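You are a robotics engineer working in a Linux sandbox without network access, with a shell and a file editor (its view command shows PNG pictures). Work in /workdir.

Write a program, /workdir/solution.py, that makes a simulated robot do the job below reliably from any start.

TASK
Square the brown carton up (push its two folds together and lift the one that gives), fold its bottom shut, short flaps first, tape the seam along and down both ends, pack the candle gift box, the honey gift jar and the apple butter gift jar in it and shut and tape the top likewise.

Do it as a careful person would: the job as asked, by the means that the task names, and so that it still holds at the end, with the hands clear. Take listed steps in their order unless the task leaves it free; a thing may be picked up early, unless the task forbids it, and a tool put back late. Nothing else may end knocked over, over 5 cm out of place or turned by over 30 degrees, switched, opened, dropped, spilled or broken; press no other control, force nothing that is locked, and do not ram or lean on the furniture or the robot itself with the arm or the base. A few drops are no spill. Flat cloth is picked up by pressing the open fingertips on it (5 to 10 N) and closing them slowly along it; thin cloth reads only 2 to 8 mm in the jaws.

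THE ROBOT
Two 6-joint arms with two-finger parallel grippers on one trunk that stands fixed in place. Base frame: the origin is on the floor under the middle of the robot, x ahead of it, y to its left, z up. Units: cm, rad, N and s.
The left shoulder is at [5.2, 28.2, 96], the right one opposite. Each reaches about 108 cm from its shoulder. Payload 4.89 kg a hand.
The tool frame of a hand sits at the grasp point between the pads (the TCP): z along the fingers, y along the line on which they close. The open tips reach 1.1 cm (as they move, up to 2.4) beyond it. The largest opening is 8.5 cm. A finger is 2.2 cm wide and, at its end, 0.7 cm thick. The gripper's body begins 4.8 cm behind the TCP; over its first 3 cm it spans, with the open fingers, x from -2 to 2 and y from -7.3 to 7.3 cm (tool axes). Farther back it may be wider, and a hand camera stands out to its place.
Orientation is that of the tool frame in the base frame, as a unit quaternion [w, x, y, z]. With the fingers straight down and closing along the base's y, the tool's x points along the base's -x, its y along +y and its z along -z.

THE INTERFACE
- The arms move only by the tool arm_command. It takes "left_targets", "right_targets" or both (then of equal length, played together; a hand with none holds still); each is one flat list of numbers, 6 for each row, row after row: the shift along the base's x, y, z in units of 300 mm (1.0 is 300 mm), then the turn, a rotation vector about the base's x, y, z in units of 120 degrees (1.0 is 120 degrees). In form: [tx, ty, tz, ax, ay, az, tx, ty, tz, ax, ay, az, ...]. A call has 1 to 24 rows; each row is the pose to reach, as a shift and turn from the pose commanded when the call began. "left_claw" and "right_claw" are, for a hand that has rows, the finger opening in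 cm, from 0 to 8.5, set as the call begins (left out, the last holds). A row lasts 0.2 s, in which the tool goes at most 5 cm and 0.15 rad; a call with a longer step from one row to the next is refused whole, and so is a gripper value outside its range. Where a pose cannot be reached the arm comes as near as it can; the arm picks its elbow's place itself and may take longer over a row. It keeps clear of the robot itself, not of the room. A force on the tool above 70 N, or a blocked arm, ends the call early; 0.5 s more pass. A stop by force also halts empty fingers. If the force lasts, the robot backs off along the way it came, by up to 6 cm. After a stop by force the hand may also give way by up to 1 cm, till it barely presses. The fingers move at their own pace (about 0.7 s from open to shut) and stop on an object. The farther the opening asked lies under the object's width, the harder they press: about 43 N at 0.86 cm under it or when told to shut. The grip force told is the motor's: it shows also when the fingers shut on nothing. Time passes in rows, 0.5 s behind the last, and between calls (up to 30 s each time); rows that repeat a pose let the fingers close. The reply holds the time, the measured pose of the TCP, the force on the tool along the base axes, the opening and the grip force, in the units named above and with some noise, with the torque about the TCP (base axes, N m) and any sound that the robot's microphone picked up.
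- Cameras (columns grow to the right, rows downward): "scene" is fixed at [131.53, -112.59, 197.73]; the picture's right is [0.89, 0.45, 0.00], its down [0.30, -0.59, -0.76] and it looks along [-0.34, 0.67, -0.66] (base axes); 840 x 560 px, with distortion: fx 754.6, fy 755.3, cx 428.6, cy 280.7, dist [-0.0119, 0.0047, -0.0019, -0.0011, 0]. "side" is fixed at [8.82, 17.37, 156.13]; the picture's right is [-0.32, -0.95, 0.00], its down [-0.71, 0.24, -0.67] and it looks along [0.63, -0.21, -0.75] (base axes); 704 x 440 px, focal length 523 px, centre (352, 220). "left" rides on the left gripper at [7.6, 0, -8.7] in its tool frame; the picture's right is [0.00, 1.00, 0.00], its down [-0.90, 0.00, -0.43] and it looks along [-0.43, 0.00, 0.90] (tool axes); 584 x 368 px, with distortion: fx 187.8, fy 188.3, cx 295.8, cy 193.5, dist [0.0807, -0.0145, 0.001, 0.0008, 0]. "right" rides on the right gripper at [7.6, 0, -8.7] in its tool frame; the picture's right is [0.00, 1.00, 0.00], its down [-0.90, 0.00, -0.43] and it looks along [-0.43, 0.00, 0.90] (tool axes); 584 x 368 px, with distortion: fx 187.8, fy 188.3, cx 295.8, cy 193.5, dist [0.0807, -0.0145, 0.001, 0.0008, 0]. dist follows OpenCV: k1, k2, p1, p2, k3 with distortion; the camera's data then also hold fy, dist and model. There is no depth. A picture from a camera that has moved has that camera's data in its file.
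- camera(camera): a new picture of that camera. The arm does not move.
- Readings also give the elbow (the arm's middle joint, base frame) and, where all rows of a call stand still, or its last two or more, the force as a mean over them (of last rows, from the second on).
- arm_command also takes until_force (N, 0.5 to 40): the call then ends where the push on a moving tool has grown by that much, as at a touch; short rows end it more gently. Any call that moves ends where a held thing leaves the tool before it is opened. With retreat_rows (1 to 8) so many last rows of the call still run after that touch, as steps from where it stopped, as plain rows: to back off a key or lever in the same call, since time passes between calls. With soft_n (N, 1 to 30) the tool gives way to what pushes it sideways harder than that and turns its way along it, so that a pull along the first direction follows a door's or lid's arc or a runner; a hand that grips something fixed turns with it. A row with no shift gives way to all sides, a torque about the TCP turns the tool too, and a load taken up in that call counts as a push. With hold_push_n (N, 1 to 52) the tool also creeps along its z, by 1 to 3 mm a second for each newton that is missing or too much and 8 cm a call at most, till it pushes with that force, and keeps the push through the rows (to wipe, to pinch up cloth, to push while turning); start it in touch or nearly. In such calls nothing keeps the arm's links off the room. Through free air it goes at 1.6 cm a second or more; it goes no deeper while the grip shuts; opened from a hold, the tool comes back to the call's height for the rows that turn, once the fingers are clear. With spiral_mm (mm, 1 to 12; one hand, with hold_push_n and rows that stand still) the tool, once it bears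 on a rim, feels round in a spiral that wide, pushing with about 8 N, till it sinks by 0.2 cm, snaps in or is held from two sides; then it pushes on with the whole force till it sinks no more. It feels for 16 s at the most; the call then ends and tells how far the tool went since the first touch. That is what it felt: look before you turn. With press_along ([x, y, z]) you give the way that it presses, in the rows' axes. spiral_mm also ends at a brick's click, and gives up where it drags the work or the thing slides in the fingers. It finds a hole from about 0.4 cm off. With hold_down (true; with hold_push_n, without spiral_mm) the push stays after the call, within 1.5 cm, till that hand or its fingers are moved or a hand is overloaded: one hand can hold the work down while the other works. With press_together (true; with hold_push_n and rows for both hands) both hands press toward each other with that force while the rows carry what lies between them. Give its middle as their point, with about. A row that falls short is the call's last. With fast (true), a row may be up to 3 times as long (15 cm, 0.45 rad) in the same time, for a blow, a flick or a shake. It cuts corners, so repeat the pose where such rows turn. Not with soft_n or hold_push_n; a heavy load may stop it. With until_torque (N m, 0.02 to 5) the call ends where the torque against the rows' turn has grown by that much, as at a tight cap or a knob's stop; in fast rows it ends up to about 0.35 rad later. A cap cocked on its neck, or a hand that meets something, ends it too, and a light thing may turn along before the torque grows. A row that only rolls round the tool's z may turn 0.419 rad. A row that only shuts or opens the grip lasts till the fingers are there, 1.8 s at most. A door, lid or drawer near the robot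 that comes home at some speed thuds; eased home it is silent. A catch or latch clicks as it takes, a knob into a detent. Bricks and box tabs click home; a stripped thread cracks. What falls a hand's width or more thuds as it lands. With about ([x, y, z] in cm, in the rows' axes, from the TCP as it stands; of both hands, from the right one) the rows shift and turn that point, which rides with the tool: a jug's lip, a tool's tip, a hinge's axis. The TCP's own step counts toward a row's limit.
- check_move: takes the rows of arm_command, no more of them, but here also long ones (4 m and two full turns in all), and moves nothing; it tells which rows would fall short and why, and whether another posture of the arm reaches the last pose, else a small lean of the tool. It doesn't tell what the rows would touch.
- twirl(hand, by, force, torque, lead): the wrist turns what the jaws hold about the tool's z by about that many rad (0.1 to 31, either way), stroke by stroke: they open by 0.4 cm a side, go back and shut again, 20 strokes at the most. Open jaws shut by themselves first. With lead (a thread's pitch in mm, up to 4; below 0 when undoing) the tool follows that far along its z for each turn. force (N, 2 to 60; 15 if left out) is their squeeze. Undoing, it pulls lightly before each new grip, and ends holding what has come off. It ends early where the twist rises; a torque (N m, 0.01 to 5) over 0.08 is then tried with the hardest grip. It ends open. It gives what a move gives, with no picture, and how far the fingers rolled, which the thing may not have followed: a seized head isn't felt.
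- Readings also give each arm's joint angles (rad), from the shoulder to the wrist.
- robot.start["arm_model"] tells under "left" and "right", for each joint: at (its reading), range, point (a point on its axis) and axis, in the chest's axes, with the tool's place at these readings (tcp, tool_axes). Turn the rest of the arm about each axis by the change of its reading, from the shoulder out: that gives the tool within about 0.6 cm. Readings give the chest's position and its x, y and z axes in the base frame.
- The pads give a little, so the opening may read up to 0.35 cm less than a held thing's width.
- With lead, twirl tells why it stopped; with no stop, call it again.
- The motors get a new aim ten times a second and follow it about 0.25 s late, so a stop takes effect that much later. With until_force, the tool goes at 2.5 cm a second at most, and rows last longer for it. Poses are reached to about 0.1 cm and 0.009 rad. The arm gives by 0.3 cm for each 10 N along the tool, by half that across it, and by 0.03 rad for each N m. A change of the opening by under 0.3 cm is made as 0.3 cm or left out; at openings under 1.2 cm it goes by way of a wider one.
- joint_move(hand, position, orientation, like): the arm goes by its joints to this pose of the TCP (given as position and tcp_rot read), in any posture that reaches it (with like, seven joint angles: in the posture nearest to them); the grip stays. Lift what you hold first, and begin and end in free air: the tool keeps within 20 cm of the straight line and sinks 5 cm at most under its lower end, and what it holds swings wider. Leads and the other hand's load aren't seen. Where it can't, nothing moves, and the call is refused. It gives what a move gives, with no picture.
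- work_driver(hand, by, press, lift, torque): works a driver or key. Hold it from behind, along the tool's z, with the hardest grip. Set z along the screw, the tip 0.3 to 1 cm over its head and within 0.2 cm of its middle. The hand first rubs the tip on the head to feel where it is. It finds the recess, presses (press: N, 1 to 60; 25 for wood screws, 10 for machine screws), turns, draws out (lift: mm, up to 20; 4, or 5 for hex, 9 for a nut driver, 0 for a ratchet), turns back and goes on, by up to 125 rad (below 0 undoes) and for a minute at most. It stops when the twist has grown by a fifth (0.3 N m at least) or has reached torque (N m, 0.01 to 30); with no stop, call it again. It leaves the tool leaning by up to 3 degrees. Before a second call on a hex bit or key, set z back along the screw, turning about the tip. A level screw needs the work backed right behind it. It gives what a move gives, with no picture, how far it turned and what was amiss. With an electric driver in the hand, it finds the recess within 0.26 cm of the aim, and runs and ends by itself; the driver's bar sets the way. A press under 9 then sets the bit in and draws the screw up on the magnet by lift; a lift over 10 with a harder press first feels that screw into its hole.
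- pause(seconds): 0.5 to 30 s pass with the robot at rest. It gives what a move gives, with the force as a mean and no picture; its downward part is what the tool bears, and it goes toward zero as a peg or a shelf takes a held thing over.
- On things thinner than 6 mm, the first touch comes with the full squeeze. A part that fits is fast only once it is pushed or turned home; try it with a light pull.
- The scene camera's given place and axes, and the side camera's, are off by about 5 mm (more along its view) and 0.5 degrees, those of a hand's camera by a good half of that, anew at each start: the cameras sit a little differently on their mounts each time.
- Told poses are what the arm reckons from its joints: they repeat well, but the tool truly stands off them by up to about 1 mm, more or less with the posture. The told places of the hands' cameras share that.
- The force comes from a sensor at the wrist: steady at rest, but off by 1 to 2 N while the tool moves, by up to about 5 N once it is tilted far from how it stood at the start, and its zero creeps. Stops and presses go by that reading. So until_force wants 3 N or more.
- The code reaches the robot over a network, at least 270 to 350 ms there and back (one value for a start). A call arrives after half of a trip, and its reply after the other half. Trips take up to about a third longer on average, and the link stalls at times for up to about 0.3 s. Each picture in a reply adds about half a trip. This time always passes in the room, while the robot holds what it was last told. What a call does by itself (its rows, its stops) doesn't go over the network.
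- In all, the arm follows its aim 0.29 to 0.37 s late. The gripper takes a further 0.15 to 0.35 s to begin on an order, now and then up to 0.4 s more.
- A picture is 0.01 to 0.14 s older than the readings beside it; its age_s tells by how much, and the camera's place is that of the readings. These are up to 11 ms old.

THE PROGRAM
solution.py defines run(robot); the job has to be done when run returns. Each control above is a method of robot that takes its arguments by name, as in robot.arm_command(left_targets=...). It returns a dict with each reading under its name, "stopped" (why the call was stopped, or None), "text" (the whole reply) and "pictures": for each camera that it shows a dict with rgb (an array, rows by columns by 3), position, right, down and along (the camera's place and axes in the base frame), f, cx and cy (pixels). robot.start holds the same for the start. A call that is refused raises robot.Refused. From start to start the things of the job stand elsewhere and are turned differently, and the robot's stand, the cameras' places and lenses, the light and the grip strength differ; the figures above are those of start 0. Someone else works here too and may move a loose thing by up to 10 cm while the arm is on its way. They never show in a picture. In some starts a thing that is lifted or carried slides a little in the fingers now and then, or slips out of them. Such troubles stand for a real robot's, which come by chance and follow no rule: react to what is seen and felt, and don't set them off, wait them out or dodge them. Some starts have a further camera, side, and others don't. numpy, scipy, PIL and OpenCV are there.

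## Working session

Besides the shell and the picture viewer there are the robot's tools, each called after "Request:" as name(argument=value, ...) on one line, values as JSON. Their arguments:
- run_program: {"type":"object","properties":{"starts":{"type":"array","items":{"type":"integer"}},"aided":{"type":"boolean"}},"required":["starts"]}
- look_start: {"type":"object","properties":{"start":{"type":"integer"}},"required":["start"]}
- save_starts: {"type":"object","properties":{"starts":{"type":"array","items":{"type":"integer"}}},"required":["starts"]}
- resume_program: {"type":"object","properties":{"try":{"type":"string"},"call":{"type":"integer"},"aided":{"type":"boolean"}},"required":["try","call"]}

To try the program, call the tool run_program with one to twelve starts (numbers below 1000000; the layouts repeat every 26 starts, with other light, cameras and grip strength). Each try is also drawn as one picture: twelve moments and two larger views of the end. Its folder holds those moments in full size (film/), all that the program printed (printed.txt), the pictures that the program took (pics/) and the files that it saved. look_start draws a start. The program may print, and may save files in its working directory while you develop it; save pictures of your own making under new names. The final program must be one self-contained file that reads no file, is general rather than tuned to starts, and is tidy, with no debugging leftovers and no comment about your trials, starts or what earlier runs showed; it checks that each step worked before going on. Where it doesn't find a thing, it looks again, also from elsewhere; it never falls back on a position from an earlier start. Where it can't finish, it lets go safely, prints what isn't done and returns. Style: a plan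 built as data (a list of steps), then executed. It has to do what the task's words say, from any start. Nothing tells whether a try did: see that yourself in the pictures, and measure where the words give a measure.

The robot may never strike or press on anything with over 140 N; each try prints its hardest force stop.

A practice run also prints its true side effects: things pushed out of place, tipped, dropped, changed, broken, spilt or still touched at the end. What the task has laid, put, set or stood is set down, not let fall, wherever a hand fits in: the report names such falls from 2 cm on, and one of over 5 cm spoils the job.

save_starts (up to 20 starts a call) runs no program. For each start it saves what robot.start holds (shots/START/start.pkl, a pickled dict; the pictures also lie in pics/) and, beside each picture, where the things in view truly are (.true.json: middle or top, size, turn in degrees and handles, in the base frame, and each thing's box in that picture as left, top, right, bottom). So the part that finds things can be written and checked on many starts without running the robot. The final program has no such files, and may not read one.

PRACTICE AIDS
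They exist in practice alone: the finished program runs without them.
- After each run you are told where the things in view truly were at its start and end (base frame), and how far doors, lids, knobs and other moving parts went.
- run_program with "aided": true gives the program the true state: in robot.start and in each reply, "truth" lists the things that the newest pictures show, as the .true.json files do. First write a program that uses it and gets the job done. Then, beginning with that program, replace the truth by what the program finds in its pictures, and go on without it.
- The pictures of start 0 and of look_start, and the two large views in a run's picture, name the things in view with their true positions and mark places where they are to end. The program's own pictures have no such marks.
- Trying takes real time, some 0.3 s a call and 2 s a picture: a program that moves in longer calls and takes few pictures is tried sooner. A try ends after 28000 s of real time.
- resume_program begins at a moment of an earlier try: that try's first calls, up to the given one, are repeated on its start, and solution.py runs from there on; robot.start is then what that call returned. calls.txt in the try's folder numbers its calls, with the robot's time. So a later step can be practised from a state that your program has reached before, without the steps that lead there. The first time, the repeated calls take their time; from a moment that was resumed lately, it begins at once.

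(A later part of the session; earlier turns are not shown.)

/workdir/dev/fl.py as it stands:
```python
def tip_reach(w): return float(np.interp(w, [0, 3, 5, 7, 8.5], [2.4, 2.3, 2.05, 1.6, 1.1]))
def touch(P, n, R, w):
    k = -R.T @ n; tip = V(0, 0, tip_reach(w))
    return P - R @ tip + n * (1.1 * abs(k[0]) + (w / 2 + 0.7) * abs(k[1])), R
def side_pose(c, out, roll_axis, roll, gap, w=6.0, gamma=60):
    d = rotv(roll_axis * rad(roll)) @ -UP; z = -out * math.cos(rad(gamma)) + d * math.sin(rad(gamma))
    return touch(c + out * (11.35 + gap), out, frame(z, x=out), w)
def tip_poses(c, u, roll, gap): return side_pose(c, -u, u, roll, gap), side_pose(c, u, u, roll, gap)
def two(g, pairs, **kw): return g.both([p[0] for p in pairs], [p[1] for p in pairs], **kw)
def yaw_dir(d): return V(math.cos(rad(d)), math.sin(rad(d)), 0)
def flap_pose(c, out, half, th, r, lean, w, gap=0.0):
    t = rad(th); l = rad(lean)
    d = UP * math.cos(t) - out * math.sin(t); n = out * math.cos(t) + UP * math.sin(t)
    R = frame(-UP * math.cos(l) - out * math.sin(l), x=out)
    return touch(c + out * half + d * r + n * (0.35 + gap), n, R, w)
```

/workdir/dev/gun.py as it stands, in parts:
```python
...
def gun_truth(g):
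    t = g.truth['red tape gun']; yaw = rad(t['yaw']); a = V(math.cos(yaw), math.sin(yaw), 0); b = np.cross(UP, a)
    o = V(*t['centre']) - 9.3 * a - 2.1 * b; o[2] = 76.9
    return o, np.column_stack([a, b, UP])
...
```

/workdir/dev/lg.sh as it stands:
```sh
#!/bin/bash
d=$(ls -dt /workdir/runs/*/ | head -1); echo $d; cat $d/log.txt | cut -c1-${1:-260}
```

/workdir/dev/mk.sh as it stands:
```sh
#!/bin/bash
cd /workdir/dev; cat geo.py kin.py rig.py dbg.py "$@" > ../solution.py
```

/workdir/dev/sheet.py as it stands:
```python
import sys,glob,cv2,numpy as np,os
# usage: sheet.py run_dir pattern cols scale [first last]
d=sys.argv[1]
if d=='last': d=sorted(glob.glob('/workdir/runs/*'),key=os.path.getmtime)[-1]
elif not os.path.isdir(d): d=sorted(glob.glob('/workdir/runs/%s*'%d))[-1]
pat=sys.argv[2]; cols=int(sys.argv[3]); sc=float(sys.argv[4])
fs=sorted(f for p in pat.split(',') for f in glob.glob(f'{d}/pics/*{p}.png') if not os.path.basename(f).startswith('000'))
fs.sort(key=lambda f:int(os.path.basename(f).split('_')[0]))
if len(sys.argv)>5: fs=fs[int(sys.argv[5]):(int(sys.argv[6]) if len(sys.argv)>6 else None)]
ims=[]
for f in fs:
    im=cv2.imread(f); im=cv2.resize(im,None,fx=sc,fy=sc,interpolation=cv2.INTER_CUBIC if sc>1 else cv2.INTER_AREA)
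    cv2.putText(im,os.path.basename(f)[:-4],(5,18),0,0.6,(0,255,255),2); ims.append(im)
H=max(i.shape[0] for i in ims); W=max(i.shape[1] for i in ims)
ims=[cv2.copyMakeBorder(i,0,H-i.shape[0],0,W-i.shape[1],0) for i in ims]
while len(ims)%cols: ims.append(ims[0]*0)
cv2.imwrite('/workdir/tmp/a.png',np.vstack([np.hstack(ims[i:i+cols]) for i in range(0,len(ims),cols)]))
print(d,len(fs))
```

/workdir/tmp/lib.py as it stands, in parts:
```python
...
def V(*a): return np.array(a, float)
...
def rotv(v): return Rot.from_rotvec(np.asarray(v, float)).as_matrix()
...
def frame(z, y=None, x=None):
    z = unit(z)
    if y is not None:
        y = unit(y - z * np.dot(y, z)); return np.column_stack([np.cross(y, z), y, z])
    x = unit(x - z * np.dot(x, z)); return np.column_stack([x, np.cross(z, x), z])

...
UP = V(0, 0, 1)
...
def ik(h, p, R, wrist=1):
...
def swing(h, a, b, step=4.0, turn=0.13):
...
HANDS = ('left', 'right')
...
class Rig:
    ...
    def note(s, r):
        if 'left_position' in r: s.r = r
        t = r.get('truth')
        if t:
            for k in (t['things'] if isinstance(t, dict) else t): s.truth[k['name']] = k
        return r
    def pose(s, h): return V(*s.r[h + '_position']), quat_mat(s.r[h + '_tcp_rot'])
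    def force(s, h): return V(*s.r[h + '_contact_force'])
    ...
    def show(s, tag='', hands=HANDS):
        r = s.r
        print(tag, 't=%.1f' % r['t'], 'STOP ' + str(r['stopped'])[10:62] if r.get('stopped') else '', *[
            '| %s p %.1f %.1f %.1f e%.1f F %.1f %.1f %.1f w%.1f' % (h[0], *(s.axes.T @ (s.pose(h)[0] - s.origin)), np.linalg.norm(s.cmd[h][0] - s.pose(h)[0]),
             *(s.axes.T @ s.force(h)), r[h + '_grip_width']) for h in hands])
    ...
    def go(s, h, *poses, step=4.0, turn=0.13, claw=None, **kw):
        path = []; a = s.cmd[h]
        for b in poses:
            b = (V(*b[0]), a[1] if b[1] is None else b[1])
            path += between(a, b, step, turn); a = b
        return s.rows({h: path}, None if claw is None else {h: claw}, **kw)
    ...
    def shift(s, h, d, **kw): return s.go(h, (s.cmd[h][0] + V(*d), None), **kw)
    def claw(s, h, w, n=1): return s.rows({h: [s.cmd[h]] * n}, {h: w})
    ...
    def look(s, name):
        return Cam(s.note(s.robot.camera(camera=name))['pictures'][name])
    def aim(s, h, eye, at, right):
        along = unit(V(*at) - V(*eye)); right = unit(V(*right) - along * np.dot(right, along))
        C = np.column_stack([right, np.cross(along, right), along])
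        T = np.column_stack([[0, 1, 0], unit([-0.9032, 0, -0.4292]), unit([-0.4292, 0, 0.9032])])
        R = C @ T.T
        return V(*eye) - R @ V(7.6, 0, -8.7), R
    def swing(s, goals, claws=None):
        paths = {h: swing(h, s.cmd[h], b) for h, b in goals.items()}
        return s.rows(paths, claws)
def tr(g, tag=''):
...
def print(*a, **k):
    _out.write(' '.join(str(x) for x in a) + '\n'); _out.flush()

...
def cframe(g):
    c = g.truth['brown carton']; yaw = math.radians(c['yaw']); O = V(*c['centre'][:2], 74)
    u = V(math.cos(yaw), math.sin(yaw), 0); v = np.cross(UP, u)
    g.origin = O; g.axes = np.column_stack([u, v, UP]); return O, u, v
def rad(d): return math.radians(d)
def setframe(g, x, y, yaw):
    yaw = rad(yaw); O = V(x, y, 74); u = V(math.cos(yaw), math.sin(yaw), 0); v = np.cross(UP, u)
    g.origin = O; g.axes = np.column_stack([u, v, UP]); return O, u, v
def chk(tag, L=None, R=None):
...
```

```bash
cd /workdir/dev; ./lg.sh 200; grep -h -A1 -E "^(15|30|60|80|90|95|100) t" ../runs/02[0-4]*/log.txt | head -40 | cut -c1-150
```

```text
/workdir/runs/045_start18/
   chk 0 l q[ 0.3  0.7  1.2  1.9  1.6 -2. ] reach 14.6 low 22.6 r q[ 0.3  0.6  1.4  2.   1.6 -0.5] reach 18.9 low 22.6 gap 5.1
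 t=580.9  | l p -4.0 5.8 25.0 e0.1 F 0.9 -0.9 0.5 w3.0 | r p 4.0 -5.8 25.1 e0.0 F 0.3 -0.1 -0.7 w3.0
 t=583.1  | l p -4.0 5.8 19.0 e0.1 F 0.9 -0.5 0.9 w3.0 | r p 4.0 -5.8 19.2 e0.1 F 0.4 0.1 -0.1 w3.0
3 t=584.6  | l p -4.0 6.6 19.1 e0.1 F 2.1 -3.0 0.4 w3.0 | r p 4.0 -6.6 19.2 e0.1 F -0.8 2.3 -1.0 w3.0
   T  wall 89.9 bot 90 90 90 90 top -0 -0 -2 -3 c [75.1, 3.2, 79.7] -46.0 90 
6 t=586.3  | l p -4.0 7.0 19.1 e0.1 F 1.3 -4.2 0.0 w3.0 | r p 4.0 -7.0 19.2 e0.0 F -1.5 3.5 0.3 w3.0
   T  wall 89.9 bot 90 90 90 90 top -0 -0 -5 -6 c [75.1, 3.2, 79.7] -46.0 90 
10 t=588.2  | l p -4.0 7.2 19.1 e0.2 F 1.6 -5.7 -1.5 w3.0 | r p 4.0 -7.3 19.1 e0.1 F -0.5 4.9 -1.4 w3.0
   T  wall 89.9 bot 90 90 90 90 top -0 -0 -9 -9 c [75.1, 3.2, 79.8] -46.0 90 
15 t=590.1  | l p -4.0 7.7 19.0 e0.2 F 2.0 -8.0 -1.3 w3.0 | r p 3.9 -7.8 19.1 e0.2 F -2.0 6.7 -1.7 w3.0
   T  wall 89.9 bot 90 90 90 90 top -0 -0 -13 -13 c [75.1, 3.2, 79.7] -47.0 90 
20 t=592.1  | l p -4.0 8.2 18.9 e0.3 F 2.8 -8.6 -0.9 w3.0 | r p 3.9 -8.2 19.1 e0.2 F -1.8 8.2 -2.2 w3.0
   T  wall 89.9 bot 90 90 90 90 top -0 -0 -18 -17 c [75.1, 3.2, 79.7] -47.0 90 
30 t=594.1  | l p -4.0 9.2 18.7 e0.2 F 1.2 -8.4 -0.1 w3.0 | r p 4.0 -9.3 18.9 e0.2 F -0.6 7.4 -1.2 w3.0
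   T  wall 89.9 bot 90 90 90 90 top -0 -0 -28 -28 c [75.2, 3.2, 79.7] -47.0 90 
45 t=596.6  | l p -4.0 10.7 18.0 e0.1 F 0.8 -7.1 2.5 w3.0 | r p 4.0 -10.7 18.1 e0.2 F -0.5 6.9 1.2 w3.0
   T  wall 89.9 bot 90 90 90 90 top -0 -0 -44 -44 c [75.2, 3.2, 79.7] -47.0 90 
60 t=599.1  | l p -4.0 11.9 16.9 e0.1 F 1.1 -6.2 3.8 w3.0 | r p 4.0 -11.9 17.0 e0.2 F -0.2 5.9 2.2 w3.0
   T  wall 89.9 bot 90 90 90 90 top -0 -0 -60 -59 c [75.2, 3.2, 79.7] -47.0 90 
 t=603.3  | l p -4.0 5.8 19.1 e0.1 F 0.9 -0.4 0.5 w3.0 | r p 3.9 -5.8 19.2 e0.1 F 0.4 -0.3 -0.6 w3.0
   T  wall 89.9 bot 90 90 90 90 top -0 -0 -30 -30 c [75.2, 3.2, 79.7] -47.0 90 
30 t=93.5  | l p -10.1 0.0 25.8 e0.1 F -3.3 -0.5 -0.4 w3.0 | r p 10.2 -0.0 25.9 e0.2 F 4.6 0.5 0.0 w3.0
   T  wall 89.2 bot 25 32 0 -0 top -0 -0 1 1 c [64.5, -7.3, 87.2] -45.0 90 
60 t=95.9  | l p -7.7 -0.0 23.8 e0.1 F -0.1 -0.8 3.1 w3.0 | r p 7.8 -0.0 23.9 e0.2 F 3.5 1.1 1.1 w3.0
   T  wall 89.1 bot 54 58 0 -0 top -0 -0 1 1 c [64.5, -7.3, 87.1] -45.0 90 
90 t=98.3  | l p -6.9 -0.0 21.8 e0.3 F 3.9 -0.4 5.7 w3.0 | r p 6.9 0.0 21.7 e0.3 F -0.8 0.6 4.0 w3.0
   T  wall 89.1 bot 79 82 0 -0 top -0 -0 1 1 c [64.5, -7.3, 87.1] -45.0 90 
--
100 t=106.8  | l p -7.3 -0.0 20.8 e0.1 F 2.1 -0.1 0.2 w3.0 | r p 7.3 0.0 21.0 e0.1 F 0.2 0.9 0.5 w3.0
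   T  wall 89.1 bot 95 92 0 -0 top -0 -0 1 1 c [64.5, -7.3, 87.1] -44.0 90 
80 t=108.5  | l p -7.5 -0.0 22.0 e0.1 F 1.7 -0.0 -0.8 w3.0 | r p 7.6 -0.0 22.2 e0.1 F 0.4 0.6 -0.2 w3.0
   T  wall 89.1 bot 73 75 0 -0 top -0 -0 1 1 c [64.5, -7.3, 87.1] -44.0 90 
60 t=110.3  | l p -8.1 -0.0 23.3 e0.1 F 1.7 -0.4 -0.8 w3.0 | r p 8.2 -0.0 23.5 e0.1 F 0.1 0.6 -0.6 w3.0
   T  wall 89.1 bot 72 67 0 -0 top -0 -0 1 1 c [64.5, -7.3, 87.1] -44.0 90 
--
15 t=136.1  | l p -8.1 0.0 18.0 e0.1 F 2.8 -0.5 3.4 w3.0 | r p 8.0 -0.0 18.0 e0.2 F -1.1 1.2 3.9 w3.0
   T  wall 88.6 bot 137 135 0 -0 top -0 -0 1 1 c [64.4, -7.3, 87.1] -44.0 90 
--
30 t=166.3  | l p -8.1 0.0 18.0 e0.1 F 2.8 -0.4 3.4 w3.0 | r p 8.1 0.1 18.0 e0.1 F -0.7 1.0 3.5 w3.0
   T  wall 88.5 bot 137 136 0 -0 top -0 -0 1 1 c [64.4, -7.2, 87.1] -44.0 90 
--
15 t=208.7  | l p -0.0 8.3 25.8 e0.3 F -0.1 7.8 -1.2 w6.0 | r p -0.0 -8.2 25.7 e0.2 F 0.3 -6.5 -0.8 w6.0
   T  wall 88.8 bot 83 83 14 13 top -0 -0 1 1 c [64.4, -7.2, 87.2] -44.0 90 
30 t=210.4  | l p -0.1 7.1 25.3 e0.5 F -1.5 14.0 -1.9 w6.1 | r p 0.1 -6.9 25.3 e0.4 F 2.1 -12.6 -0.3 w6.1
   T  wall 89.9 bot 84 84 27 26 top -0 -0 1 1 c [64.5, -7.3, 87.2] -44.0 90 
60 t=212.8  | l p -0.0 4.4 23.3 e0.2 F -1.3 6.0 2.2 w6.1 | r p 0.0 -4.4 23.3 e0.3 F 2.0 -5.2 3.3 w6.1
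   T  wall 89.9 bot 88 88 58 58 top -0 -0 1 1 c [64.5, -7.3, 87.1] -44.0 90 
80 t=214.9  | l p -0.0 3.8 22.2 e0.5 F -0.9 3.2 7.0 w6.1 | r p 0.0 -3.8 22.2 e0.5 F 2.2 -2.4 7.7 w6.1
   T  wall 89.9 bot 89 89 72 73 top -0 -0 1 1 c [64.5, -7.3, 87.1] -44.0 90 
90 t=216.4  | l p -0.0 3.6 21.5 e0.4 F -1.9 -0.3 7.0 w6.1 | r p 0.0 -3.7 21.5 e0.5 F 1.1 -0.2 7.7 w6.1
   T  wall 89.9 bot 89 89 82 83 top -0 -0 1 1 c [64.5, -7.3, 87.1] -44.0 90 
95 t=217.8  | l p -0.0 3.6 21.1 e0.4 F -1.5 0.1 6.3 w6.1 | r p 0.0 -3.6 21.2 e0.5 F 2.0 1.8 7.4 w6.1
   T  wall 89.9 bot 90 90 86 88 top -0 -0 1 1 c [64.5, -7.3, 87.1] -44.0 90 
100 t=219.2  | l p -0.0 3.6 21.0 e0.5 F -2.8 -1.2 9.4 w6.1 | r p -0.0 -3.6 21.0 e0.5 F 2.1 2.0 7.6 w6.1
   T  wall 89.9 bot 90 90 90 90 top -0 -0 1 1 c [64.5, -7.3, 87.1] -44.0 90 
```

```bash
cd /workdir/dev
cat > e22.py <<'E'
def run(robot):
    g = Rig(robot); O, u, v = setframe(g, 69.55, -2.1, -46)
    c = O + UP * 11.3
    def op(out, th, r=5.8, gap=0.0):
        t = rad(th); d = UP * math.cos(t) + out * math.sin(t); n = -out * math.cos(t) + UP * math.sin(t)
        return touch(c + out * 7.5 + d * r + n * gap, n, frame(-UP, x=out), 3)
    def lp(th, gap=0.0): return op(v, th, 5.8, gap), op(-v, th, 5.8, gap)
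    up = lambda P, d: [(p + UP * d, R) for p, R in P]
    sh = lambda P: [(P[0][0] - u * 4, P[0][1]), (P[1][0] + u * 4, P[1][1])]
    a = up(sh(lp(0, 1.0)), 6)
    g.swing({'left': a[0]}, claws={'left': 3}); g.swing({'right': a[1]}, claws={'right': 3}); g.show()
    two(g, [sh(lp(0, 1.0))], step=1.5)
    two(g, [sh(lp(th)) for th in range(0, 81, 5)], step=0.8); g.show(); g.note(robot.pause(seconds=2))
    two(g, [sh(lp(th)) for th in range(75, 19, -5)] + [up(sh(lp(20)), 8)], step=1.5); g.show(); g.look('side'); tr(g)
    g.go('right', (V(80, -35, 108), None))
    h = 'left'
    for name, P, x, off, z, w, U, Vv, fl, tilt in (('candle', V(52.3, 15, 74), -yaw_dir(80), 2, 3.2, 4.8, 5.2, 2, 1.3, 14), ('honey', V(37.5, 8.6, 74), -v, 0, 5.3, 5.4, -0.6, 3.1, 0.4, 0), ('apple', V(46.7, 2, 74), v, 0, 5.3, 5.4, -0.6, -3.1, 0.4, 0)):
        R = frame(-UP, x=x); p = P - x * off + UP * z
        g.swing({h: (p + UP * 22, R)}, claws={h: 8.5})
        g.go(h, (p, R), step=2.5); g.claw(h, w - 0.4, 3); g.show(name, (h,)); print(g.r[h + '_grip_force']); f0 = g.force(h)
        g.go(h, (p + UP * 23, R), step=2.5); g.show('up', (h,))
        R = rotv(-v * rad(tilt)) @ frame(-UP, x=-v * np.sign(Vv)); q = O + u * U + v * Vv + UP * (z + fl)
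        chk(name, (q, R))
        g.swing({h: (q + UP * 22, R)})
        g.go(h, (q - UP * 1.0, R), step=0.5, until_force=4); g.show('down', (h,)); g.look('side')
        if g.pose(h)[0][2] > q[2] + 1.5: return
        g.claw(h, w + 0.9, 2); g.go(h, (q + UP * 22, R), step=2); g.look(h); tr(g)
        print([(t['name'][:6], np.round(g.axes.T @ (t['centre'] - O), 1), t.get('tilt')) for t in g.truth.values() if 'gift' in t['name']])
    c = O + UP * 11.1
    def sp(th, gap=0.0): r = 5.5 - th / 145; return flap_pose(c, -u, 11, th, r, 22, 3, gap), flap_pose(c, u, 11, th, r, 22, 3, gap)
    a = up(sp(0, 3), 8); g.swing({'left': a[0], 'right': a[1]}, claws={'left': 3, 'right': 3})
    two(g, [sp(0, 3), sp(0, 1)])
    for a, b in ((0, 90), (95, 120), (125, 145)):
        two(g, [sp(th) for th in range(a, b + 1, 5)], step=0.8); g.show(b); tr(g)
    g.look('side'); g.note(robot.pause(seconds=15)); g.show()
    two(g, [sp(th) for th in range(140, 59, -10)] + [up(sp(60), 10)], step=1.2); g.look('side'); tr(g)
    c = O + UP * 11.6
    def lp(th, gap=0.0):
        r = 5.5 - max(th, 0) / 100
        if th >= -25: return flap_pose(c, v, 7.5, th, r, 25, 6, gap), flap_pose(c, -v, 7.5, th, r, 25, 6, gap)
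        out = []
        for o in (v, -v):
            R = frame(-UP * math.cos(rad(25)) - o * math.sin(rad(25)), x=o)
            tip = c + o * 7.5 + (UP * math.cos(rad(th)) - o * math.sin(rad(th))) * 7.5
            out.append((tip + R[:, 0] * (1.45 + gap) + R[:, 2] * (2.0 - tip_reach(6)), R))
        return out
    a = up(lp(-55, 1.5), 8); chk('long', *lp(-55, 1.5)); g.swing({'left': a[0], 'right': a[1]}, claws={'left': 6, 'right': 6})
    two(g, [lp(-55, 1.5)]); g.show()
    for a, b in ((-55, -30), (-25, 0), (5, 15), (20, 30), (35, 60), (65, 90), (95, 100)):
        two(g, [lp(th) for th in range(a, b + 1, 5)], step=0.6); g.show(b); tr(g)
    g.look('side'); g.note(robot.pause(seconds=20)); g.show()
    two(g, [lp(th) for th in range(95, 19, -5)] + [up(lp(20, 3), 6)], step=1.0); g.show(); g.look('side'); tr(g)
E
./mk.sh st.py fl.py gun.py e22.py
```

```text
(no output)
```

Request:
resume_program(try="041_start18", call=178, aided=true)

```text
start 18: the program ran to its end; ended at 684 s after 65 calls; force stops 0; side effects: none; picture: runs/046_start18/film.png
truly, at the start (base frame, cm): brown carton middle [72.0, -9.8, 74.2], turned -39.0 degrees; candle gift box middle [52.3, 15.0, 75.6], turned 80.0 degrees; brown carton inside top [68.8, -13.6, 81.8], turned -39.0 degrees; honey gift jar middle [37.5, 8.6, 77.0], turned 74.0 degrees; apple butter gift jar middle [46.7, 2.0, 77.0], turned -151.0 degrees; brown carton left bottom flap middle [63.6, -14.5, 74.8], turned to 0.0 degrees (shut 90.0, open 0.0); brown carton front bottom flap middle [66.0, -17.0, 74.2], turned to 0.0 degrees (shut 90.0, open 0.0); brown carton left top flap middle [75.0, -0.6, 74.8], turned to 0.0 degrees (shut 90.0, open 0.0); brown carton back bottom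 flap middle [77.6, -26.5, 75.1], turned to 0.0 degrees (shut 90.0, open 0.0); brown carton front top flap middle [77.9, -2.5, 74.2], turned to 0.0 degrees (shut 90.0, open 0.0); brown carton left wall middle [69.3, -7.5, 74.8], turned to 2.0 degrees (shut 90.0, open 0.0); brown carton right bottom flap middle [80.6, -28.5, 74.4], turned to -0.0 degrees (shut 90.0, open 0.0); leaflet middle [102.3, 16.4, 87.3], turned -49.0 degrees
truly, at the end (base frame, cm): brown carton middle [75.1, 3.5, 79.7], turned -46.0 degrees; candle gift box middle [73.5, -6.4, 76.3], turned 45.0 degrees; honey gift jar middle [71.1, 0.4, 77.4], turned 72.0 degrees; apple butter gift jar middle [66.7, -4.0, 77.4], turned -155.0 degrees; brown carton front top flap middle [73.0, 1.4, 87.7], turned to 51.7 degrees (shut 90.0, open 0.0); brown carton back top flap middle [66.1, -5.1, 87.7], turned to 50.6 degrees (shut 90.0, open 0.0); brown carton right top flap middle [74.7, -7.2, 85.1], turned to 87.1 degrees (shut 90.0, open 0.0); brown carton left top flap middle [64.5, 3.5, 85.1], turned to 87.1 degrees (shut 90.0, open 0.0); brown carton back wall middle [64.0, -7.2, 79.7], turned to 90.1 degrees (shut 90.0, open 0.0); brown carton right wall middle [77.3, -10.0, 79.7], turned to 89.9 degrees (shut 90.0, open 0.0); brown carton left wall middle [61.8, 6.2, 79.7], turned to 89.9 degrees (shut 90.0, open 0.0); brown carton front bottom flap middle [72.4, 0.8, 74.2], turned to 90.0 degrees (shut 90.0, open 0.0); brown carton back bottom flap middle [66.8, -4.5, 74.2], turned to 90.0 degrees (shut 90.0, open 0.0); brown carton right bottom flap middle [74.7, -7.2, 74.5], turned to 89.7 degrees (shut 90.0, open 0.0); brown carton left bottom flap middle [64.5, 3.5, 74.5], turned to 89.7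 degrees (shut 90.0, open 0.0); leaflet middle [102.3, 16.4, 87.3], turned -49.0 degrees
truly, parts that move: brown carton left bottom flap turns from 90 (shut) to 0 (open) degrees: 0 at the start, 0 to 89.9 on the way, 89.7 at the end; brown carton front bottom flap turns from 90 (shut) to 0 (open) degrees: 0 at the start, 0 to 90.2 on the way, 90 at the end; brown carton left top flap turns from 90 (shut) to 0 (open) degrees: 0 at the start, 0 to 136 on the way, 87.1 at the end; brown carton back bottom flap turns from 90 (shut) to 0 (open) degrees: 0 at the start, 0 to 90.2 on the way, 90 at the end; brown carton front top flap turns from 90 (shut) to 0 (open) degrees: 0 at the start, -79.7 to 88.3 on the way, 51.7 at the end; brown carton left wall turns from 90 (shut) to 0 (open) degrees: 2 at the start, 2 to 89.9 on the way, 89.9 at the end; brown carton right bottom flap turns from 90 (shut) to 0 (open) degrees: -0 at the start, -0 to 89.9 on the way, 89.7 at the end; brown carton right top flap turns from 90 (shut) to 0 (open) degrees: -0 at the start, -0 to 137.2 on the way, 87.1 at the end
```

```bash
cd /workdir/dev; ./lg.sh 200; python3 sheet.py last side 4 0.6
```

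```text
/workdir/runs/046_start18/
 t=481.6  | l p -4.0 5.4 25.3 e0.1 F 0.8 -0.2 0.3 w3.0 | r p 4.0 -5.3 25.4 e0.1 F 0.4 0.9 -0.1 w3.0
 t=488.0  | l p -4.0 13.0 14.9 e0.2 F 0.8 -3.9 5.0 w3.0 | r p 4.0 -13.1 15.1 e0.3 F -0.1 3.3 3.9 w3.0
 t=495.5  | l p -4.0 8.5 27.3 e0.1 F 0.4 -0.3 -0.1 w3.0 | r p 4.1 -8.5 27.5 e0.1 F -0.0 0.7 -0.7 w3.0
   T  wall 89.9 bot 90 90 90 90 top -0 -0 -44 -44 c [75.4, 3.4, 79.7] -47.0 90 
candle t=511.5  | l p -25.4 1.0 3.2 e0.1 F 0.7 -0.4 0.5 w4.8
16.0
up t=514.5  | l p -25.5 1.0 26.1 e0.1 F 0.7 -0.3 -1.2 w4.8
   chk candle l q[0.4 0.9 1.2 2.4 1.5 1.2] reach 15.4 low 7.0
down t=528.3 STOP  row 22 (left hand): the force on the tool changed b | l p 5.2 2.0 4.3 e0.0 F 1.4 -0.9 0.9 w4.8
   T  wall 89.9 bot 90 90 90 90 top -0 -0 -44 -44 c [75.4, 3.4, 79.7] -47.0 90 
[('candle', array([ 5.9, -0.1,  2.3]), 0), ('honey ', array([-30. , -15.6,   3. ]), 0), ('apple ', array([-18.8, -13.6,   3. ]), 0)]
honey t=542.9  | l p -30.0 -15.6 5.3 e0.0 F 1.3 -0.3 0.6 w5.3
17.5
up t=545.9  | l p -30.0 -15.7 28.3 e0.1 F 0.9 -0.6 -3.2 w5.3
   chk honey l q[0.4 0.9 1.2 2.1 1.6 1.2] reach 15.0 low 9.2
down t=559.7 STOP  row 22 (left hand): the force on the tool changed b | l p -0.6 3.1 5.7 e0.0 F 0.4 -0.6 -1.7 w5.3
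   T  wall 89.9 bot 90 90 90 90 top -0 -0 -44 -44 c [75.4, 3.4, 79.7] -47.0 90 
[('candle', array([ 5.9, -0.1,  2.3]), 0), ('honey ', array([-0.6,  3.1,  3.4]), 0), ('apple ', array([-18.8, -13.6,   3. ]), 0)]
apple t=577.8  | l p -18.9 -13.6 5.3 e0.1 F 0.3 -0.4 0.8 w5.4
17.5
up t=580.9  | l p -18.9 -13.7 28.3 e0.1 F 0.4 -0.1 -2.3 w5.4
   chk apple l q[ 0.5  0.8  1.3  2.1  1.6 -1.9] reach 16.2 low 9.2
down t=594.1 STOP  row 22 (left hand): the force on the tool changed b | l p -0.6 -3.2 5.9 e0.0 F 0.4 -0.3 -1.9 w5.4
   T  wall 89.9 bot 90 90 90 90 top -0 -0 -44 -44 c [75.4, 3.4, 79.7] -47.0 90 
[('candle', array([ 5.9, -0.1,  2.3]), 0), ('honey ', array([-0.6,  3.1,  3.4]), 0), ('apple ', array([-0.6, -3.1,  3.4]), 0)]
90 t=610.1  | l p -6.9 0.0 14.3 e0.3 F 1.9 -1.9 4.6 w3.0 | r p 6.9 0.1 14.3 e0.4 F -1.4 0.7 4.6 w3.0
   T  wall 89.9 bot 90 90 90 90 top 81 81 -44 -44 c [75.4, 3.4, 79.7] -47.0 90 
120 t=612.2  | l p -7.1 0.0 12.2 e0.2 F 3.4 -1.6 3.6 w3.0 | r p 7.1 0.1 12.2 e0.3 F -2.8 0.7 2.8 w3.0
   T  wall 89.9 bot 90 90 90 90 top 110 110 -44 -44 c [75.4, 3.4, 79.7] -47.0 90 
145 t=614.2  | l p -8.0 0.1 10.6 e0.2 F 2.7 0.2 3.8 w3.0 | r p 8.0 0.1 10.6 e0.3 F -1.5 0.5 3.5 w3.0
   T  wall 89.9 bot 90 90 90 90 top 135 137 -44 -44 c [75.4, 3.4, 79.7] -47.0 90 
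 t=630.5  | l p -8.1 0.1 10.5 e0.2 F 2.7 -0.1 3.1 w3.0 | r p 8.1 0.1 10.6 e0.2 F -1.4 0.4 3.1 w3.0
   T  wall 89.9 bot 90 90 90 90 top 82 83 -44 -44 c [75.4, 3.4, 79.7] -47.0 90 
   chk long l q[ 0.1  1.   0.6  1.4  1.2 -2.3] reach 3.9 low 17.2 r q[ 0.2  0.3  2.1  2.8  1.3 -0.5] reach 41.9 low 17.2 gap 32.6
 t=641.1  | l p -0.0 16.2 14.5 e0.0 F 0.1 -0.1 -1.3 w6.0 | r p 0.1 -16.3 14.5 e0.1 F 0.9 -0.1 -0.2 w6.0
-30 t=644.7  | l p -0.0 12.5 17.2 e0.1 F -0.3 1.0 -2.1 w6.0 | r p 0.0 -12.5 17.4 e0.1 F 1.6 -1.3 -1.1 w6.0
   T  wall 89.9 bot 90 90 90 90 top 82 83 -26 -31 c [75.4, 3.4, 79.7] -47.0 90 
0 t=647.1  | l p -0.0 9.7 18.7 e0.1 F -0.8 2.5 -2.3 w6.0 | r p 0.0 -9.6 18.7 e0.1 F 1.9 -2.5 -2.3 w6.0
   T  wall 89.9 bot 90 90 90 90 top 82 83 3 -2 c [75.3, 3.5, 79.7] -47.0 90 
15 t=648.7  | l p 0.0 8.0 18.7 e0.0 F 0.0 2.2 -1.4 w6.0 | r p 0.0 -8.1 18.8 e0.1 F 1.1 -2.9 -1.5 w6.0
   T  wall 89.9 bot 90 90 90 90 top 82 83 18 12 c [75.3, 3.5, 79.7] -47.0 90 
30 t=650.3  | l p -0.1 7.1 18.5 e0.6 F 0.5 13.4 2.1 w6.1 | r p 0.1 -6.8 18.4 e0.3 F 0.6 -12.5 1.3 w6.0
   T  wall 89.9 bot 90 90 90 90 top 83 83 25 24 c [75.1, 3.5, 79.7] -46.0 90 
60 t=652.5  | l p -0.1 4.3 16.3 e0.2 F -1.8 3.9 1.9 w6.0 | r p 0.1 -4.2 16.4 e0.3 F 0.9 -1.8 3.8 w6.0
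   T  wall 89.9 bot 90 90 90 90 top 88 87 56 54 c [75.1, 3.5, 79.7] -46.0 90 
90 t=654.8  | l p -0.0 3.6 14.4 e0.4 F -1.0 -2.5 7.1 w6.0 | r p 0.0 -3.6 14.6 e0.6 F 1.8 2.2 7.9 w6.0
   T  wall 89.9 bot 90 90 90 90 top 89 89 78 75 c [75.1, 3.5, 79.7] -46.0 90 
100 t=656.1  | l p -0.0 3.5 13.8 e0.4 F -0.7 -3.6 6.2 w6.0 | r p 0.1 -3.5 14.0 e0.6 F 1.1 3.2 7.5 w6.0
   T  wall 89.9 bot 90 90 90 90 top 90 90 87 85 c [75.1, 3.5, 79.7] -46.0 90 
 t=677.5  | l p -0.0 3.6 13.7 e0.3 F -0.2 -3.1 4.9 w6.0 | r p 0.1 -3.5 13.9 e0.5 F 0.9 2.8 6.1 w6.0
 t=683.3  | l p -0.0 10.3 25.6 e0.0 F 0.3 -0.3 -1.7 w6.0 | r p 0.0 -10.3 25.7 e0.1 F 1.1 0.2 -0.9 w6.0
   T  wall 89.9 bot 90 90 90 90 top 87 87 52 51 c [75.1, 3.5, 79.7] -46.0 90 
/workdir/runs/046_start18 8
```

View /workdir/tmp/a.png

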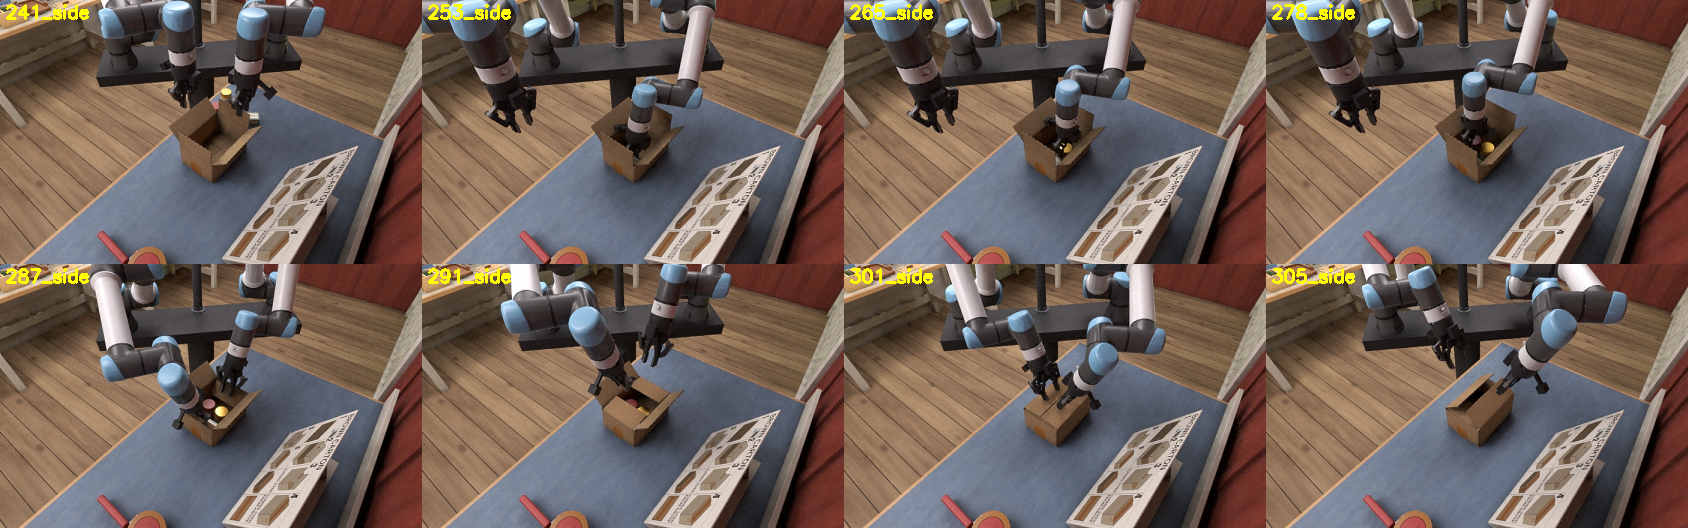

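```bash
cd /workdir/dev
cd /workdir; python3 - <<'E'
import json,glob,pickle
for s in range(26):
    T={}
    for f in glob.glob(f'shots/{s}/pics/*.true.json'):
        for k in json.load(open(f))['things']: T[k['name']]=k
    st=pickle.load(open(f'shots/{s}/start.pkl','rb'))
    def f(n,y=True):
        k=T.get(n)
        return '-' if not k else '(%.0f,%.0f%s)'%(*k['centre'][:2],',%.0f'%k['yaw'] if y else '')
    print(s,'C',f('brown carton'),'box',f('candle gift box'),'h',f('honey gift jar',0),'a',f('apple butter gift jar',0),'L',f('leaflet'),'hands',[round(x) for x in st['left_position']],[round(x) for x in st['right_position']],'side' in st['pictures'])
E
cat dev/ortho_all.py
```

```text
0 C (77,-5,-45) box (64,23,66) h (59,-0) a (46,17) L - hands [65, 25, 102] [70, -34, 99] True
1 C (83,-16,-55) box (78,7,0) h (53,-12) a (56,10) L - hands [54, 15, 106] [66, -45, 101] True
2 C (80,-14,-35) box (69,11,137) h (56,-13) a (65,0) L - hands [54, 14, 104] [65, -30, 103] True
3 C - box (68,12,-175) h (62,-10) a (47,0) L - hands [54, 14, 104] [59, -29, 101] True
4 C (38,-50,-88) box (46,-13,-161) h (48,-29) a (35,-28) L - hands [47, -8, 105] [40, -49, 107] True
5 C (74,-10,-44) box (67,16,-161) h (70,32) a (50,12) L - hands [64, 31, 102] [57, -26, 104] True
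6 C (79,-7,62) box (60,24,75) h (61,7) a (53,15) L - hands [65, 27, 99] [66, -28, 105] True
7 C (82,-18,-38) box (78,9,51) h (55,9) a (66,2) L - hands [69, 26, 101] [64, -31, 109] True
8 C (77,-12,-45) box (56,15,95) h (52,-13) a (50,2) L - hands [54, 16, 109] [53, -31, 101] True
9 C (71,-8,-29) box (86,10,-159) h (64,13) a (54,17) L - hands [59, 19, 108] [66, -34, 109] True
10 C - box (67,5,-43) h (75,9) a (52,3) L - hands [53, 18, 105] [56, -30, 109] True
11 C (77,-12,-37) box (60,10,-35) h (64,27) a (50,-5) L - hands [54, 16, 101] [63, -33, 100] True
12 C (80,-21,-45) box (57,-9,62) h (65,3) a (44,-3) L - hands [56, 7, 108] [50, -36, 105] True
13 C (36,-55,-90) box (60,-21,-92) h (47,-32) a (39,-28) L (87,-64,-82) hands [47, -9, 99] [54, -57, 108] True
14 C (75,-15,32) box (68,14,100) h (38,12) a (60,-4) L - hands [53, 18, 99] [51, -23, 109] True
15 C (77,5,-40) box (62,19,27) h (52,2) a (51,13) L - hands [63, 41, 99] [56, -23, 102] True
16 C (73,-11,16) box (65,15,74) h (51,-3) a (44,4) L - hands [54, 16, 106] [60, -34, 102] True
17 C (77,-8,-56) box (54,16,-88) h (44,8) a (64,10) L - hands [52, 21, 108] [65, -34, 100] True
18 C (72,-10,-39) box (52,15,80) h (38,9) a (47,2) L (102,16,-49) hands [64, 23, 105] [53, -30, 108] True
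19 C (74,-11,-8) box (66,27,-51) h (62,6) a (50,13) L (96,20,-44) hands [63, 26, 101] [69, -26, 101] True
20 C (77,-19,-45) box (65,12,151) h (76,5) a (64,-1) L - hands [55, 13, 106] [62, -32, 104] True
21 C (75,-8,-32) box (46,1,-67) h (64,24) a (52,9) L - hands [58, 23, 107] [56, -27, 104] True
22 C (80,-14,-50) box (68,12,-73) h (61,4) a (51,5) L - hands [54, 14, 100] [58, -28, 105] True
23 C (73,-7,-49) box (45,9,90) h (60,10) a (39,20) L (93,19,-45) hands [56, 27, 100] [63, -30, 103] True
24 C (79,-6,-57) box (67,26,-64) h (65,6) a (52,14) L - hands [64, 34, 101] [57, -25, 103] True
25 C (82,-14,-56) box (82,16,-37) h (63,-3) a (66,7) L - hands [61, 20, 106] [63, -36, 102] True
from geo import *
import pickle
ims=[]
for s in range(26):
    d=pickle.load(open(f'../shots/{s}/start.pkl','rb'))
    outs=[Cam(d['pictures'][c]).ortho(0,150,-110,70,74,0.6) for c in ('scene','side')]
    a,b=outs
    m=(b.sum(2)==0)
    o=b.copy(); o[m]=a[m]
    o=o[:,:,::-1].copy()
    for y in (42,-42):
        cv2.circle(o,(int(6/.6),int((70-y)/.6)),4,(0,255,0),-1)
        cv2.circle(o,(int(6/.6),int((70-y)/.6)),int(90/.6),(0,255,0),1)
    cv2.putText(o,str(s),(10,25),0,0.8,(0,255,255),2)
    ims.append(o)
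ims+= [ims[0]*0]*2
cv2.imwrite('../tmp/a.png',np.vstack([np.hstack(ims[i:i+7]) for i in range(0,28,7)]))
```

```bash
cd /workdir/dev; cat > e23.py <<'E'
def run(robot):
    g = Rig(robot); O, u, v = cframe(g); g.origin = V(0, 0, 74); g.axes = np.eye(3)
    c = O + u * 7.5
    for c1, turn in ((V(82, -7, 74), -54), (V(79, -11, 74), -53)):
        def P(k, z, rr=9.5):
            d = yaw_dir(-80 - turn / 2 + turn * k); m = c + (c1 - c) * k + UP * z
            return [(m + s * d * rr + UP * 2.4, frame(-UP - s * yaw_dir(-80) * 0.2, x=V(-1, 0, 0))) for s in (-1, 1)]
        chk(0, *P(0, 1)); chk(1, *P(1, 1))
        two(g, [P(0, 10), P(0, 2.5)], claws={'left': 0, 'right': 0})
        z = []
        for h in HANDS:
            g.shift(h, (0, 0, -3), step=0.3, until_force=4); z.append(g.pose(h)[0][2] - 76.4)
        g.show()
        Q = lambda k, d: [P(k, z[0] + d)[0], P(k, z[1] + d)[1]]
        two(g, [Q(0, -0.3)]); g.show(); tr(g)
        two(g, [Q(k, -0.3) for k in np.linspace(0, 0.5, 5)], step=1.0); g.show(); tr(g)
        two(g, [Q(k, -0.3) for k in np.linspace(0.5, 1, 5)], step=1.0); g.show(); tr(g)
        two(g, [Q(1, 1), Q(1, 10)]); g.look('scene'); tr(g)
        t = g.truth['brown carton']; c = V(*t['centre'][:2], 74) + yaw_dir(t['yaw']) * 7.5; print(c, c1)
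E
./mk.sh st.py fl.py gun.py e23.py
```

```text
(no output)
```

Request:
run_program(starts=[6], aided=true)

```text
start 6: the program ran to its end; ended at 33 s after 16 calls; force stops 0; side effects: none; picture: runs/047_start6/film.png
truly, at the start (base frame, cm): brown carton middle [79.3, -7.2, 74.2], turned 62.0 degrees; candle gift box middle [59.8, 24.4, 75.6], turned 75.0 degrees; brown carton inside top [83.7, -9.6, 81.8], turned 62.0 degrees; honey gift jar middle [61.4, 6.6, 77.0], turned 134.0 degrees; apple butter gift jar middle [52.7, 15.2, 77.0], turned -134.0 degrees; brown carton back top flap middle [78.2, 10.5, 75.1], turned to 0.0 degrees (shut 90.0, open 0.0); brown carton right top flap middle [80.2, 13.4, 74.4], turned to -0.0 degrees (shut 90.0, open 0.0); brown carton left wall middle [77.6, -10.3, 74.8], turned to 2.0 degrees (shut 90.0, open 0.0); brown carton left top flap middle [69.7, -6.0, 74.8], turned to 0.0 degrees (shut 90.0, open 0.0); brown carton left bottom flap middle [85.6, -14.6, 74.8], turned to 0.0 degrees (shut 90.0, open 0.0); brown carton back wall middle [86.4, 6.0, 75.1], turned to 178.0 degrees (shut 90.0, open 0.0); brown carton front top flap middle [71.1, -2.7, 74.2], turned to 0.0 degrees (shut 90.0, open 0.0); brown carton front bottom flap middle [87.6, -11.7, 74.2], turned to 0.0 degrees (shut 90.0, open 0.0)
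truly, at the end (base frame, cm): candle gift box middle [59.8, 24.4, 75.6], turned 75.0 degrees; brown carton inside top [71.3, -12.1, 81.9], turned -26.0 degrees; honey gift jar middle [61.2, 7.0, 77.0], turned 137.0 degrees; apple butter gift jar middle [52.7, 15.2, 77.0], turned -134.0 degrees; brown carton front top flap middle [77.7, 0.7, 74.2], turned to 0.0 degrees (shut 90.0, open 0.0); brown carton back bottom flap middle [82.8, -22.8, 75.1], turned to 0.5 degrees (shut 90.0, open 0.0); brown carton left top flap middle [74.4, 1.9, 74.8], turned to 0.4 degrees (shut 90.0, open 0.0); brown carton front bottom flap middle [69.4, -16.1, 74.2], turned to 0.0 degrees (shut 90.0, open 0.0); brown carton back top flap middle [91.1, -5.9, 75.1], turned to 0.5 degrees (shut 90.0, open 0.0); brown carton left bottom flap middle [66.4, -14.2, 74.8], turned to 0.4 degrees (shut 90.0, open 0.0); brown carton back wall middle [87.0, -14.4, 75.1], turned to 178.0 degrees (shut 90.0, open 0.0); brown carton left wall middle [70.4, -6.1, 74.8], turned to 2.0 degrees (shut 90.0, open 0.0); brown carton right top flap middle [94.1, -7.9, 74.4], turned to -0.1 degrees (shut 90.0, open 0.0); brown carton right wall middle [90.1, -15.9, 74.4], turned to 2.0 degrees (shut 90.0, open 0.0); red tape gun middle [112.4, -28.9, 76.9], turned 67.0 degrees; leaflet middle [121.2, 9.7, 87.3], turned -53.0 degrees
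truly, parts that move: brown carton back top flap turns from 90 (shut) to 0 (open) degrees: 0 at the start, 0 to 0.5 on the way, 0.5 at the end; brown carton right top flap turns from 90 (shut) to 0 (open) degrees: -0 at the start, -0.1 to -0 on the way, -0.1 at the end; brown carton left wall turns from 90 (shut) to 0 (open) degrees: 2 at the start, 2 to 2 on the way, 2 at the end; brown carton left top flap turns from 90 (shut) to 0 (open) degrees: 0 at the start, 0 to 0.4 on the way, 0.4 at the end; brown carton left bottom flap turns from 90 (shut) to 0 (open) degrees: 0 at the start, 0 to 0.4 on the way, 0.4 at the end; brown carton back wall turns from 90 (shut) to 0 (open) degrees: 178 at the start, 178 to 178 on the way, 178 at the end; brown carton front top flap turns from 90 (shut) to 0 (open) degrees: 0 at the start, 0 to 0 on the way, 0 at the end; brown carton front bottom flap turns from 90 (shut) to 0 (open) degrees: 0 at the start, 0 to 0 on the way, 0 at the end
```

```bash
cd /workdir/dev; ./lg.sh 200
```

```text
/workdir/runs/047_start6/
   chk 0 l q[0.2 0.9 1.3 2.3 1.4 0.2] reach 16.2 low 6.1 r q[0.2 1.2 0.6 1.8 1.4 0.2] reach 4.2 low 6.1 gap 10.6
   chk 1 l q[0.3 1.1 0.8 2.  1.4 0.3] reach 7.0 low 6.1 r q[0.1 0.9 1.3 2.1 1.4 0.1] reach 15.6 low 6.1 gap 9.6
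 t=7.7 STOP  row 7 (right hand): the force on the tool changed b | l p 77.1 7.0 3.7 e0.0 F -0.9 -0.6 1.3 w0.0 | r p 88.5 -8.2 3.7 e0.0 F 0.1 -0.1 1.3 w0.0
 t=8.9  | l p 77.1 7.0 3.6 e0.3 F -1.7 -0.3 4.8 w0.0 | r p 88.5 -8.1 3.6 e0.3 F -2.9 -0.7 5.1 w0.0
   T  wall 2.0 bot 0 - -0 0 top 0 -0 0 0 c [79.3, -7.2, 74.2] 62.0 0 
 t=11.8  | l p 80.7 5.7 3.6 e0.3 F -4.0 1.7 5.2 w0.0 | r p 84.1 -13.1 3.7 e0.3 F 1.3 0.6 3.9 w0.0
   T  wall 2.0 bot 0 - -0 0 top 0 -0 0 0 c [76.6, -8.3, 74.2] 39.0 0 
 t=14.7  | l p 84.8 2.2 3.6 e0.3 F -3.1 2.9 5.2 w0.0 | r p 79.3 -16.1 3.6 e0.2 F 1.9 0.1 4.0 w0.0
   T  wall 2.0 bot 0 - -0 0 top 0 -0 0 0 c [74.7, -8.2, 74.2] 14.0 0 
   T  wall 2.0 bot 0 - -0 0 top 0 -0 0 0 c [74.7, -8.2, 74.2] 14.0 0 
[81.97721795 -6.38558578 74.        ] [82. -7. 74.]
   chk 0 l q[0.3 0.9 1.2 2.2 1.4 0.3] reach 14.4 low 6.1 r q[0.1 1.1 0.8 1.9 1.4 0.1] reach 6.9 low 6.1 gap 10.6
   chk 1 l q[0.3 1.1 0.9 2.1 1.4 0.3] reach 8.1 low 6.1 r q[0.1 0.8 1.4 2.2 1.4 0. ] reach 19.5 low 6.1 gap 9.5
 t=23.7 STOP  row 7 (right hand): the force on the tool changed b | l p 76.3 1.3 3.7 e0.0 F -1.1 -0.3 1.3 w0.0 | r p 87.6 -14.0 3.6 e0.0 F -0.2 0.0 2.2 w0.0
 t=24.9  | l p 76.4 1.3 3.6 e0.3 F -1.8 -0.3 5.6 w0.0 | r p 87.6 -14.0 3.6 e0.3 F -2.8 -0.7 5.4 w0.0
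   T  wall 2.0 bot 0 - 0 0 top 0 -0 -0 0 c [74.7, -8.3, 74.2] 14.0 0 
 t=27.8  | l p 78.8 0.7 3.6 e0.3 F -4.5 1.8 6.4 w0.0 | r p 82.3 -18.0 3.6 e0.3 F 2.0 1.0 4.2 w0.0
   T  wall 2.0 bot 0 - 0 0 top 0 -0 -0 0 c [73.7, -7.8, 74.2] -5.0 0 
 t=30.8  | l p 81.6 -1.8 3.6 e0.3 F -3.1 2.7 5.3 w0.0 | r p 76.5 -20.1 3.6 e0.3 F 2.2 -0.6 4.0 w0.0
   T  wall 2.0 bot 0 - 0 0 top 0 -0 0 0 c [73.5, -7.7, 74.2] -26.0 0 
   T  wall 2.0 bot 0 - 0 0 top 0 -0 0 0 c [73.5, -7.7, 74.2] -26.0 0 
[ 80.24095535 -10.9877836   74.        ] [ 79. -11.  74.]
```

```bash
cd /workdir/dev
cat > e24.py <<'E'
def run(robot):
    g = Rig(robot); g.origin = V(0, 0, 74)
    P = g.aim('right', (92, -36, 108), (114, -36, 76), (0, 1, 0)); chk('look', None, P)
    g.swing({'right': P}, claws={'right': 8.5}); g.look('right')
    for k in range(2):
        o, G = gun_truth(g); print(o, g.truth['red tape gun'])
        tip = o + G @ V(-5, 0, 1.7)
        best = None
        for az in range(-30, 31, 3):
            for tilt in range(20, 76, 3):
              for sx in (1, -1):
                z = yaw_dir(az) * math.sin(rad(tilt)) - UP * math.cos(rad(tilt)); R = frame(z, x=UP * sx)
                q, m = ik('right', tip - z * 2.4 - UP * 0.5, R)
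                m = min(m, 3) - tilt / 100 - abs(az) / 300
                if q is not None and sx == 1 and (best is None or m > best[0]): best = (m, az, tilt, R)
        print(best[:3]); R = best[3]; p = tip - R[:, 2] * 2.4; chk('press', None, (p, R))
        g.swing({'right': (p - R[:, 2] * 6 + UP * 3, R)}, claws={'right': 0}); g.go('right', (p + UP * 2, R), step=1.5); g.show('', ('right',)); g.look('right')
        g.shift('right', (0, 0, -4.5), step=0.3, until_force=6); g.show('', ('right',)); g.shift('right', (0, 0, -0.4)); g.show('', ('right',)); g.look('right')
        for j in range(4):
            g.shift('right', yaw_dir(160) * 3, step=0.6); g.show(j, ('right',))
        g.look('right'); g.shift('right', (0, 0, 6), step=1)
        g.swing({'right': g.aim('right', (88, -36, 108), (108, -36, 76), (0, 1, 0))}, claws={'right': 8.5}); g.look('right')
    print(g.truth['red tape gun'])
E
./mk.sh st.py fl.py gun.py e24.py
```

```text
(no output)
```

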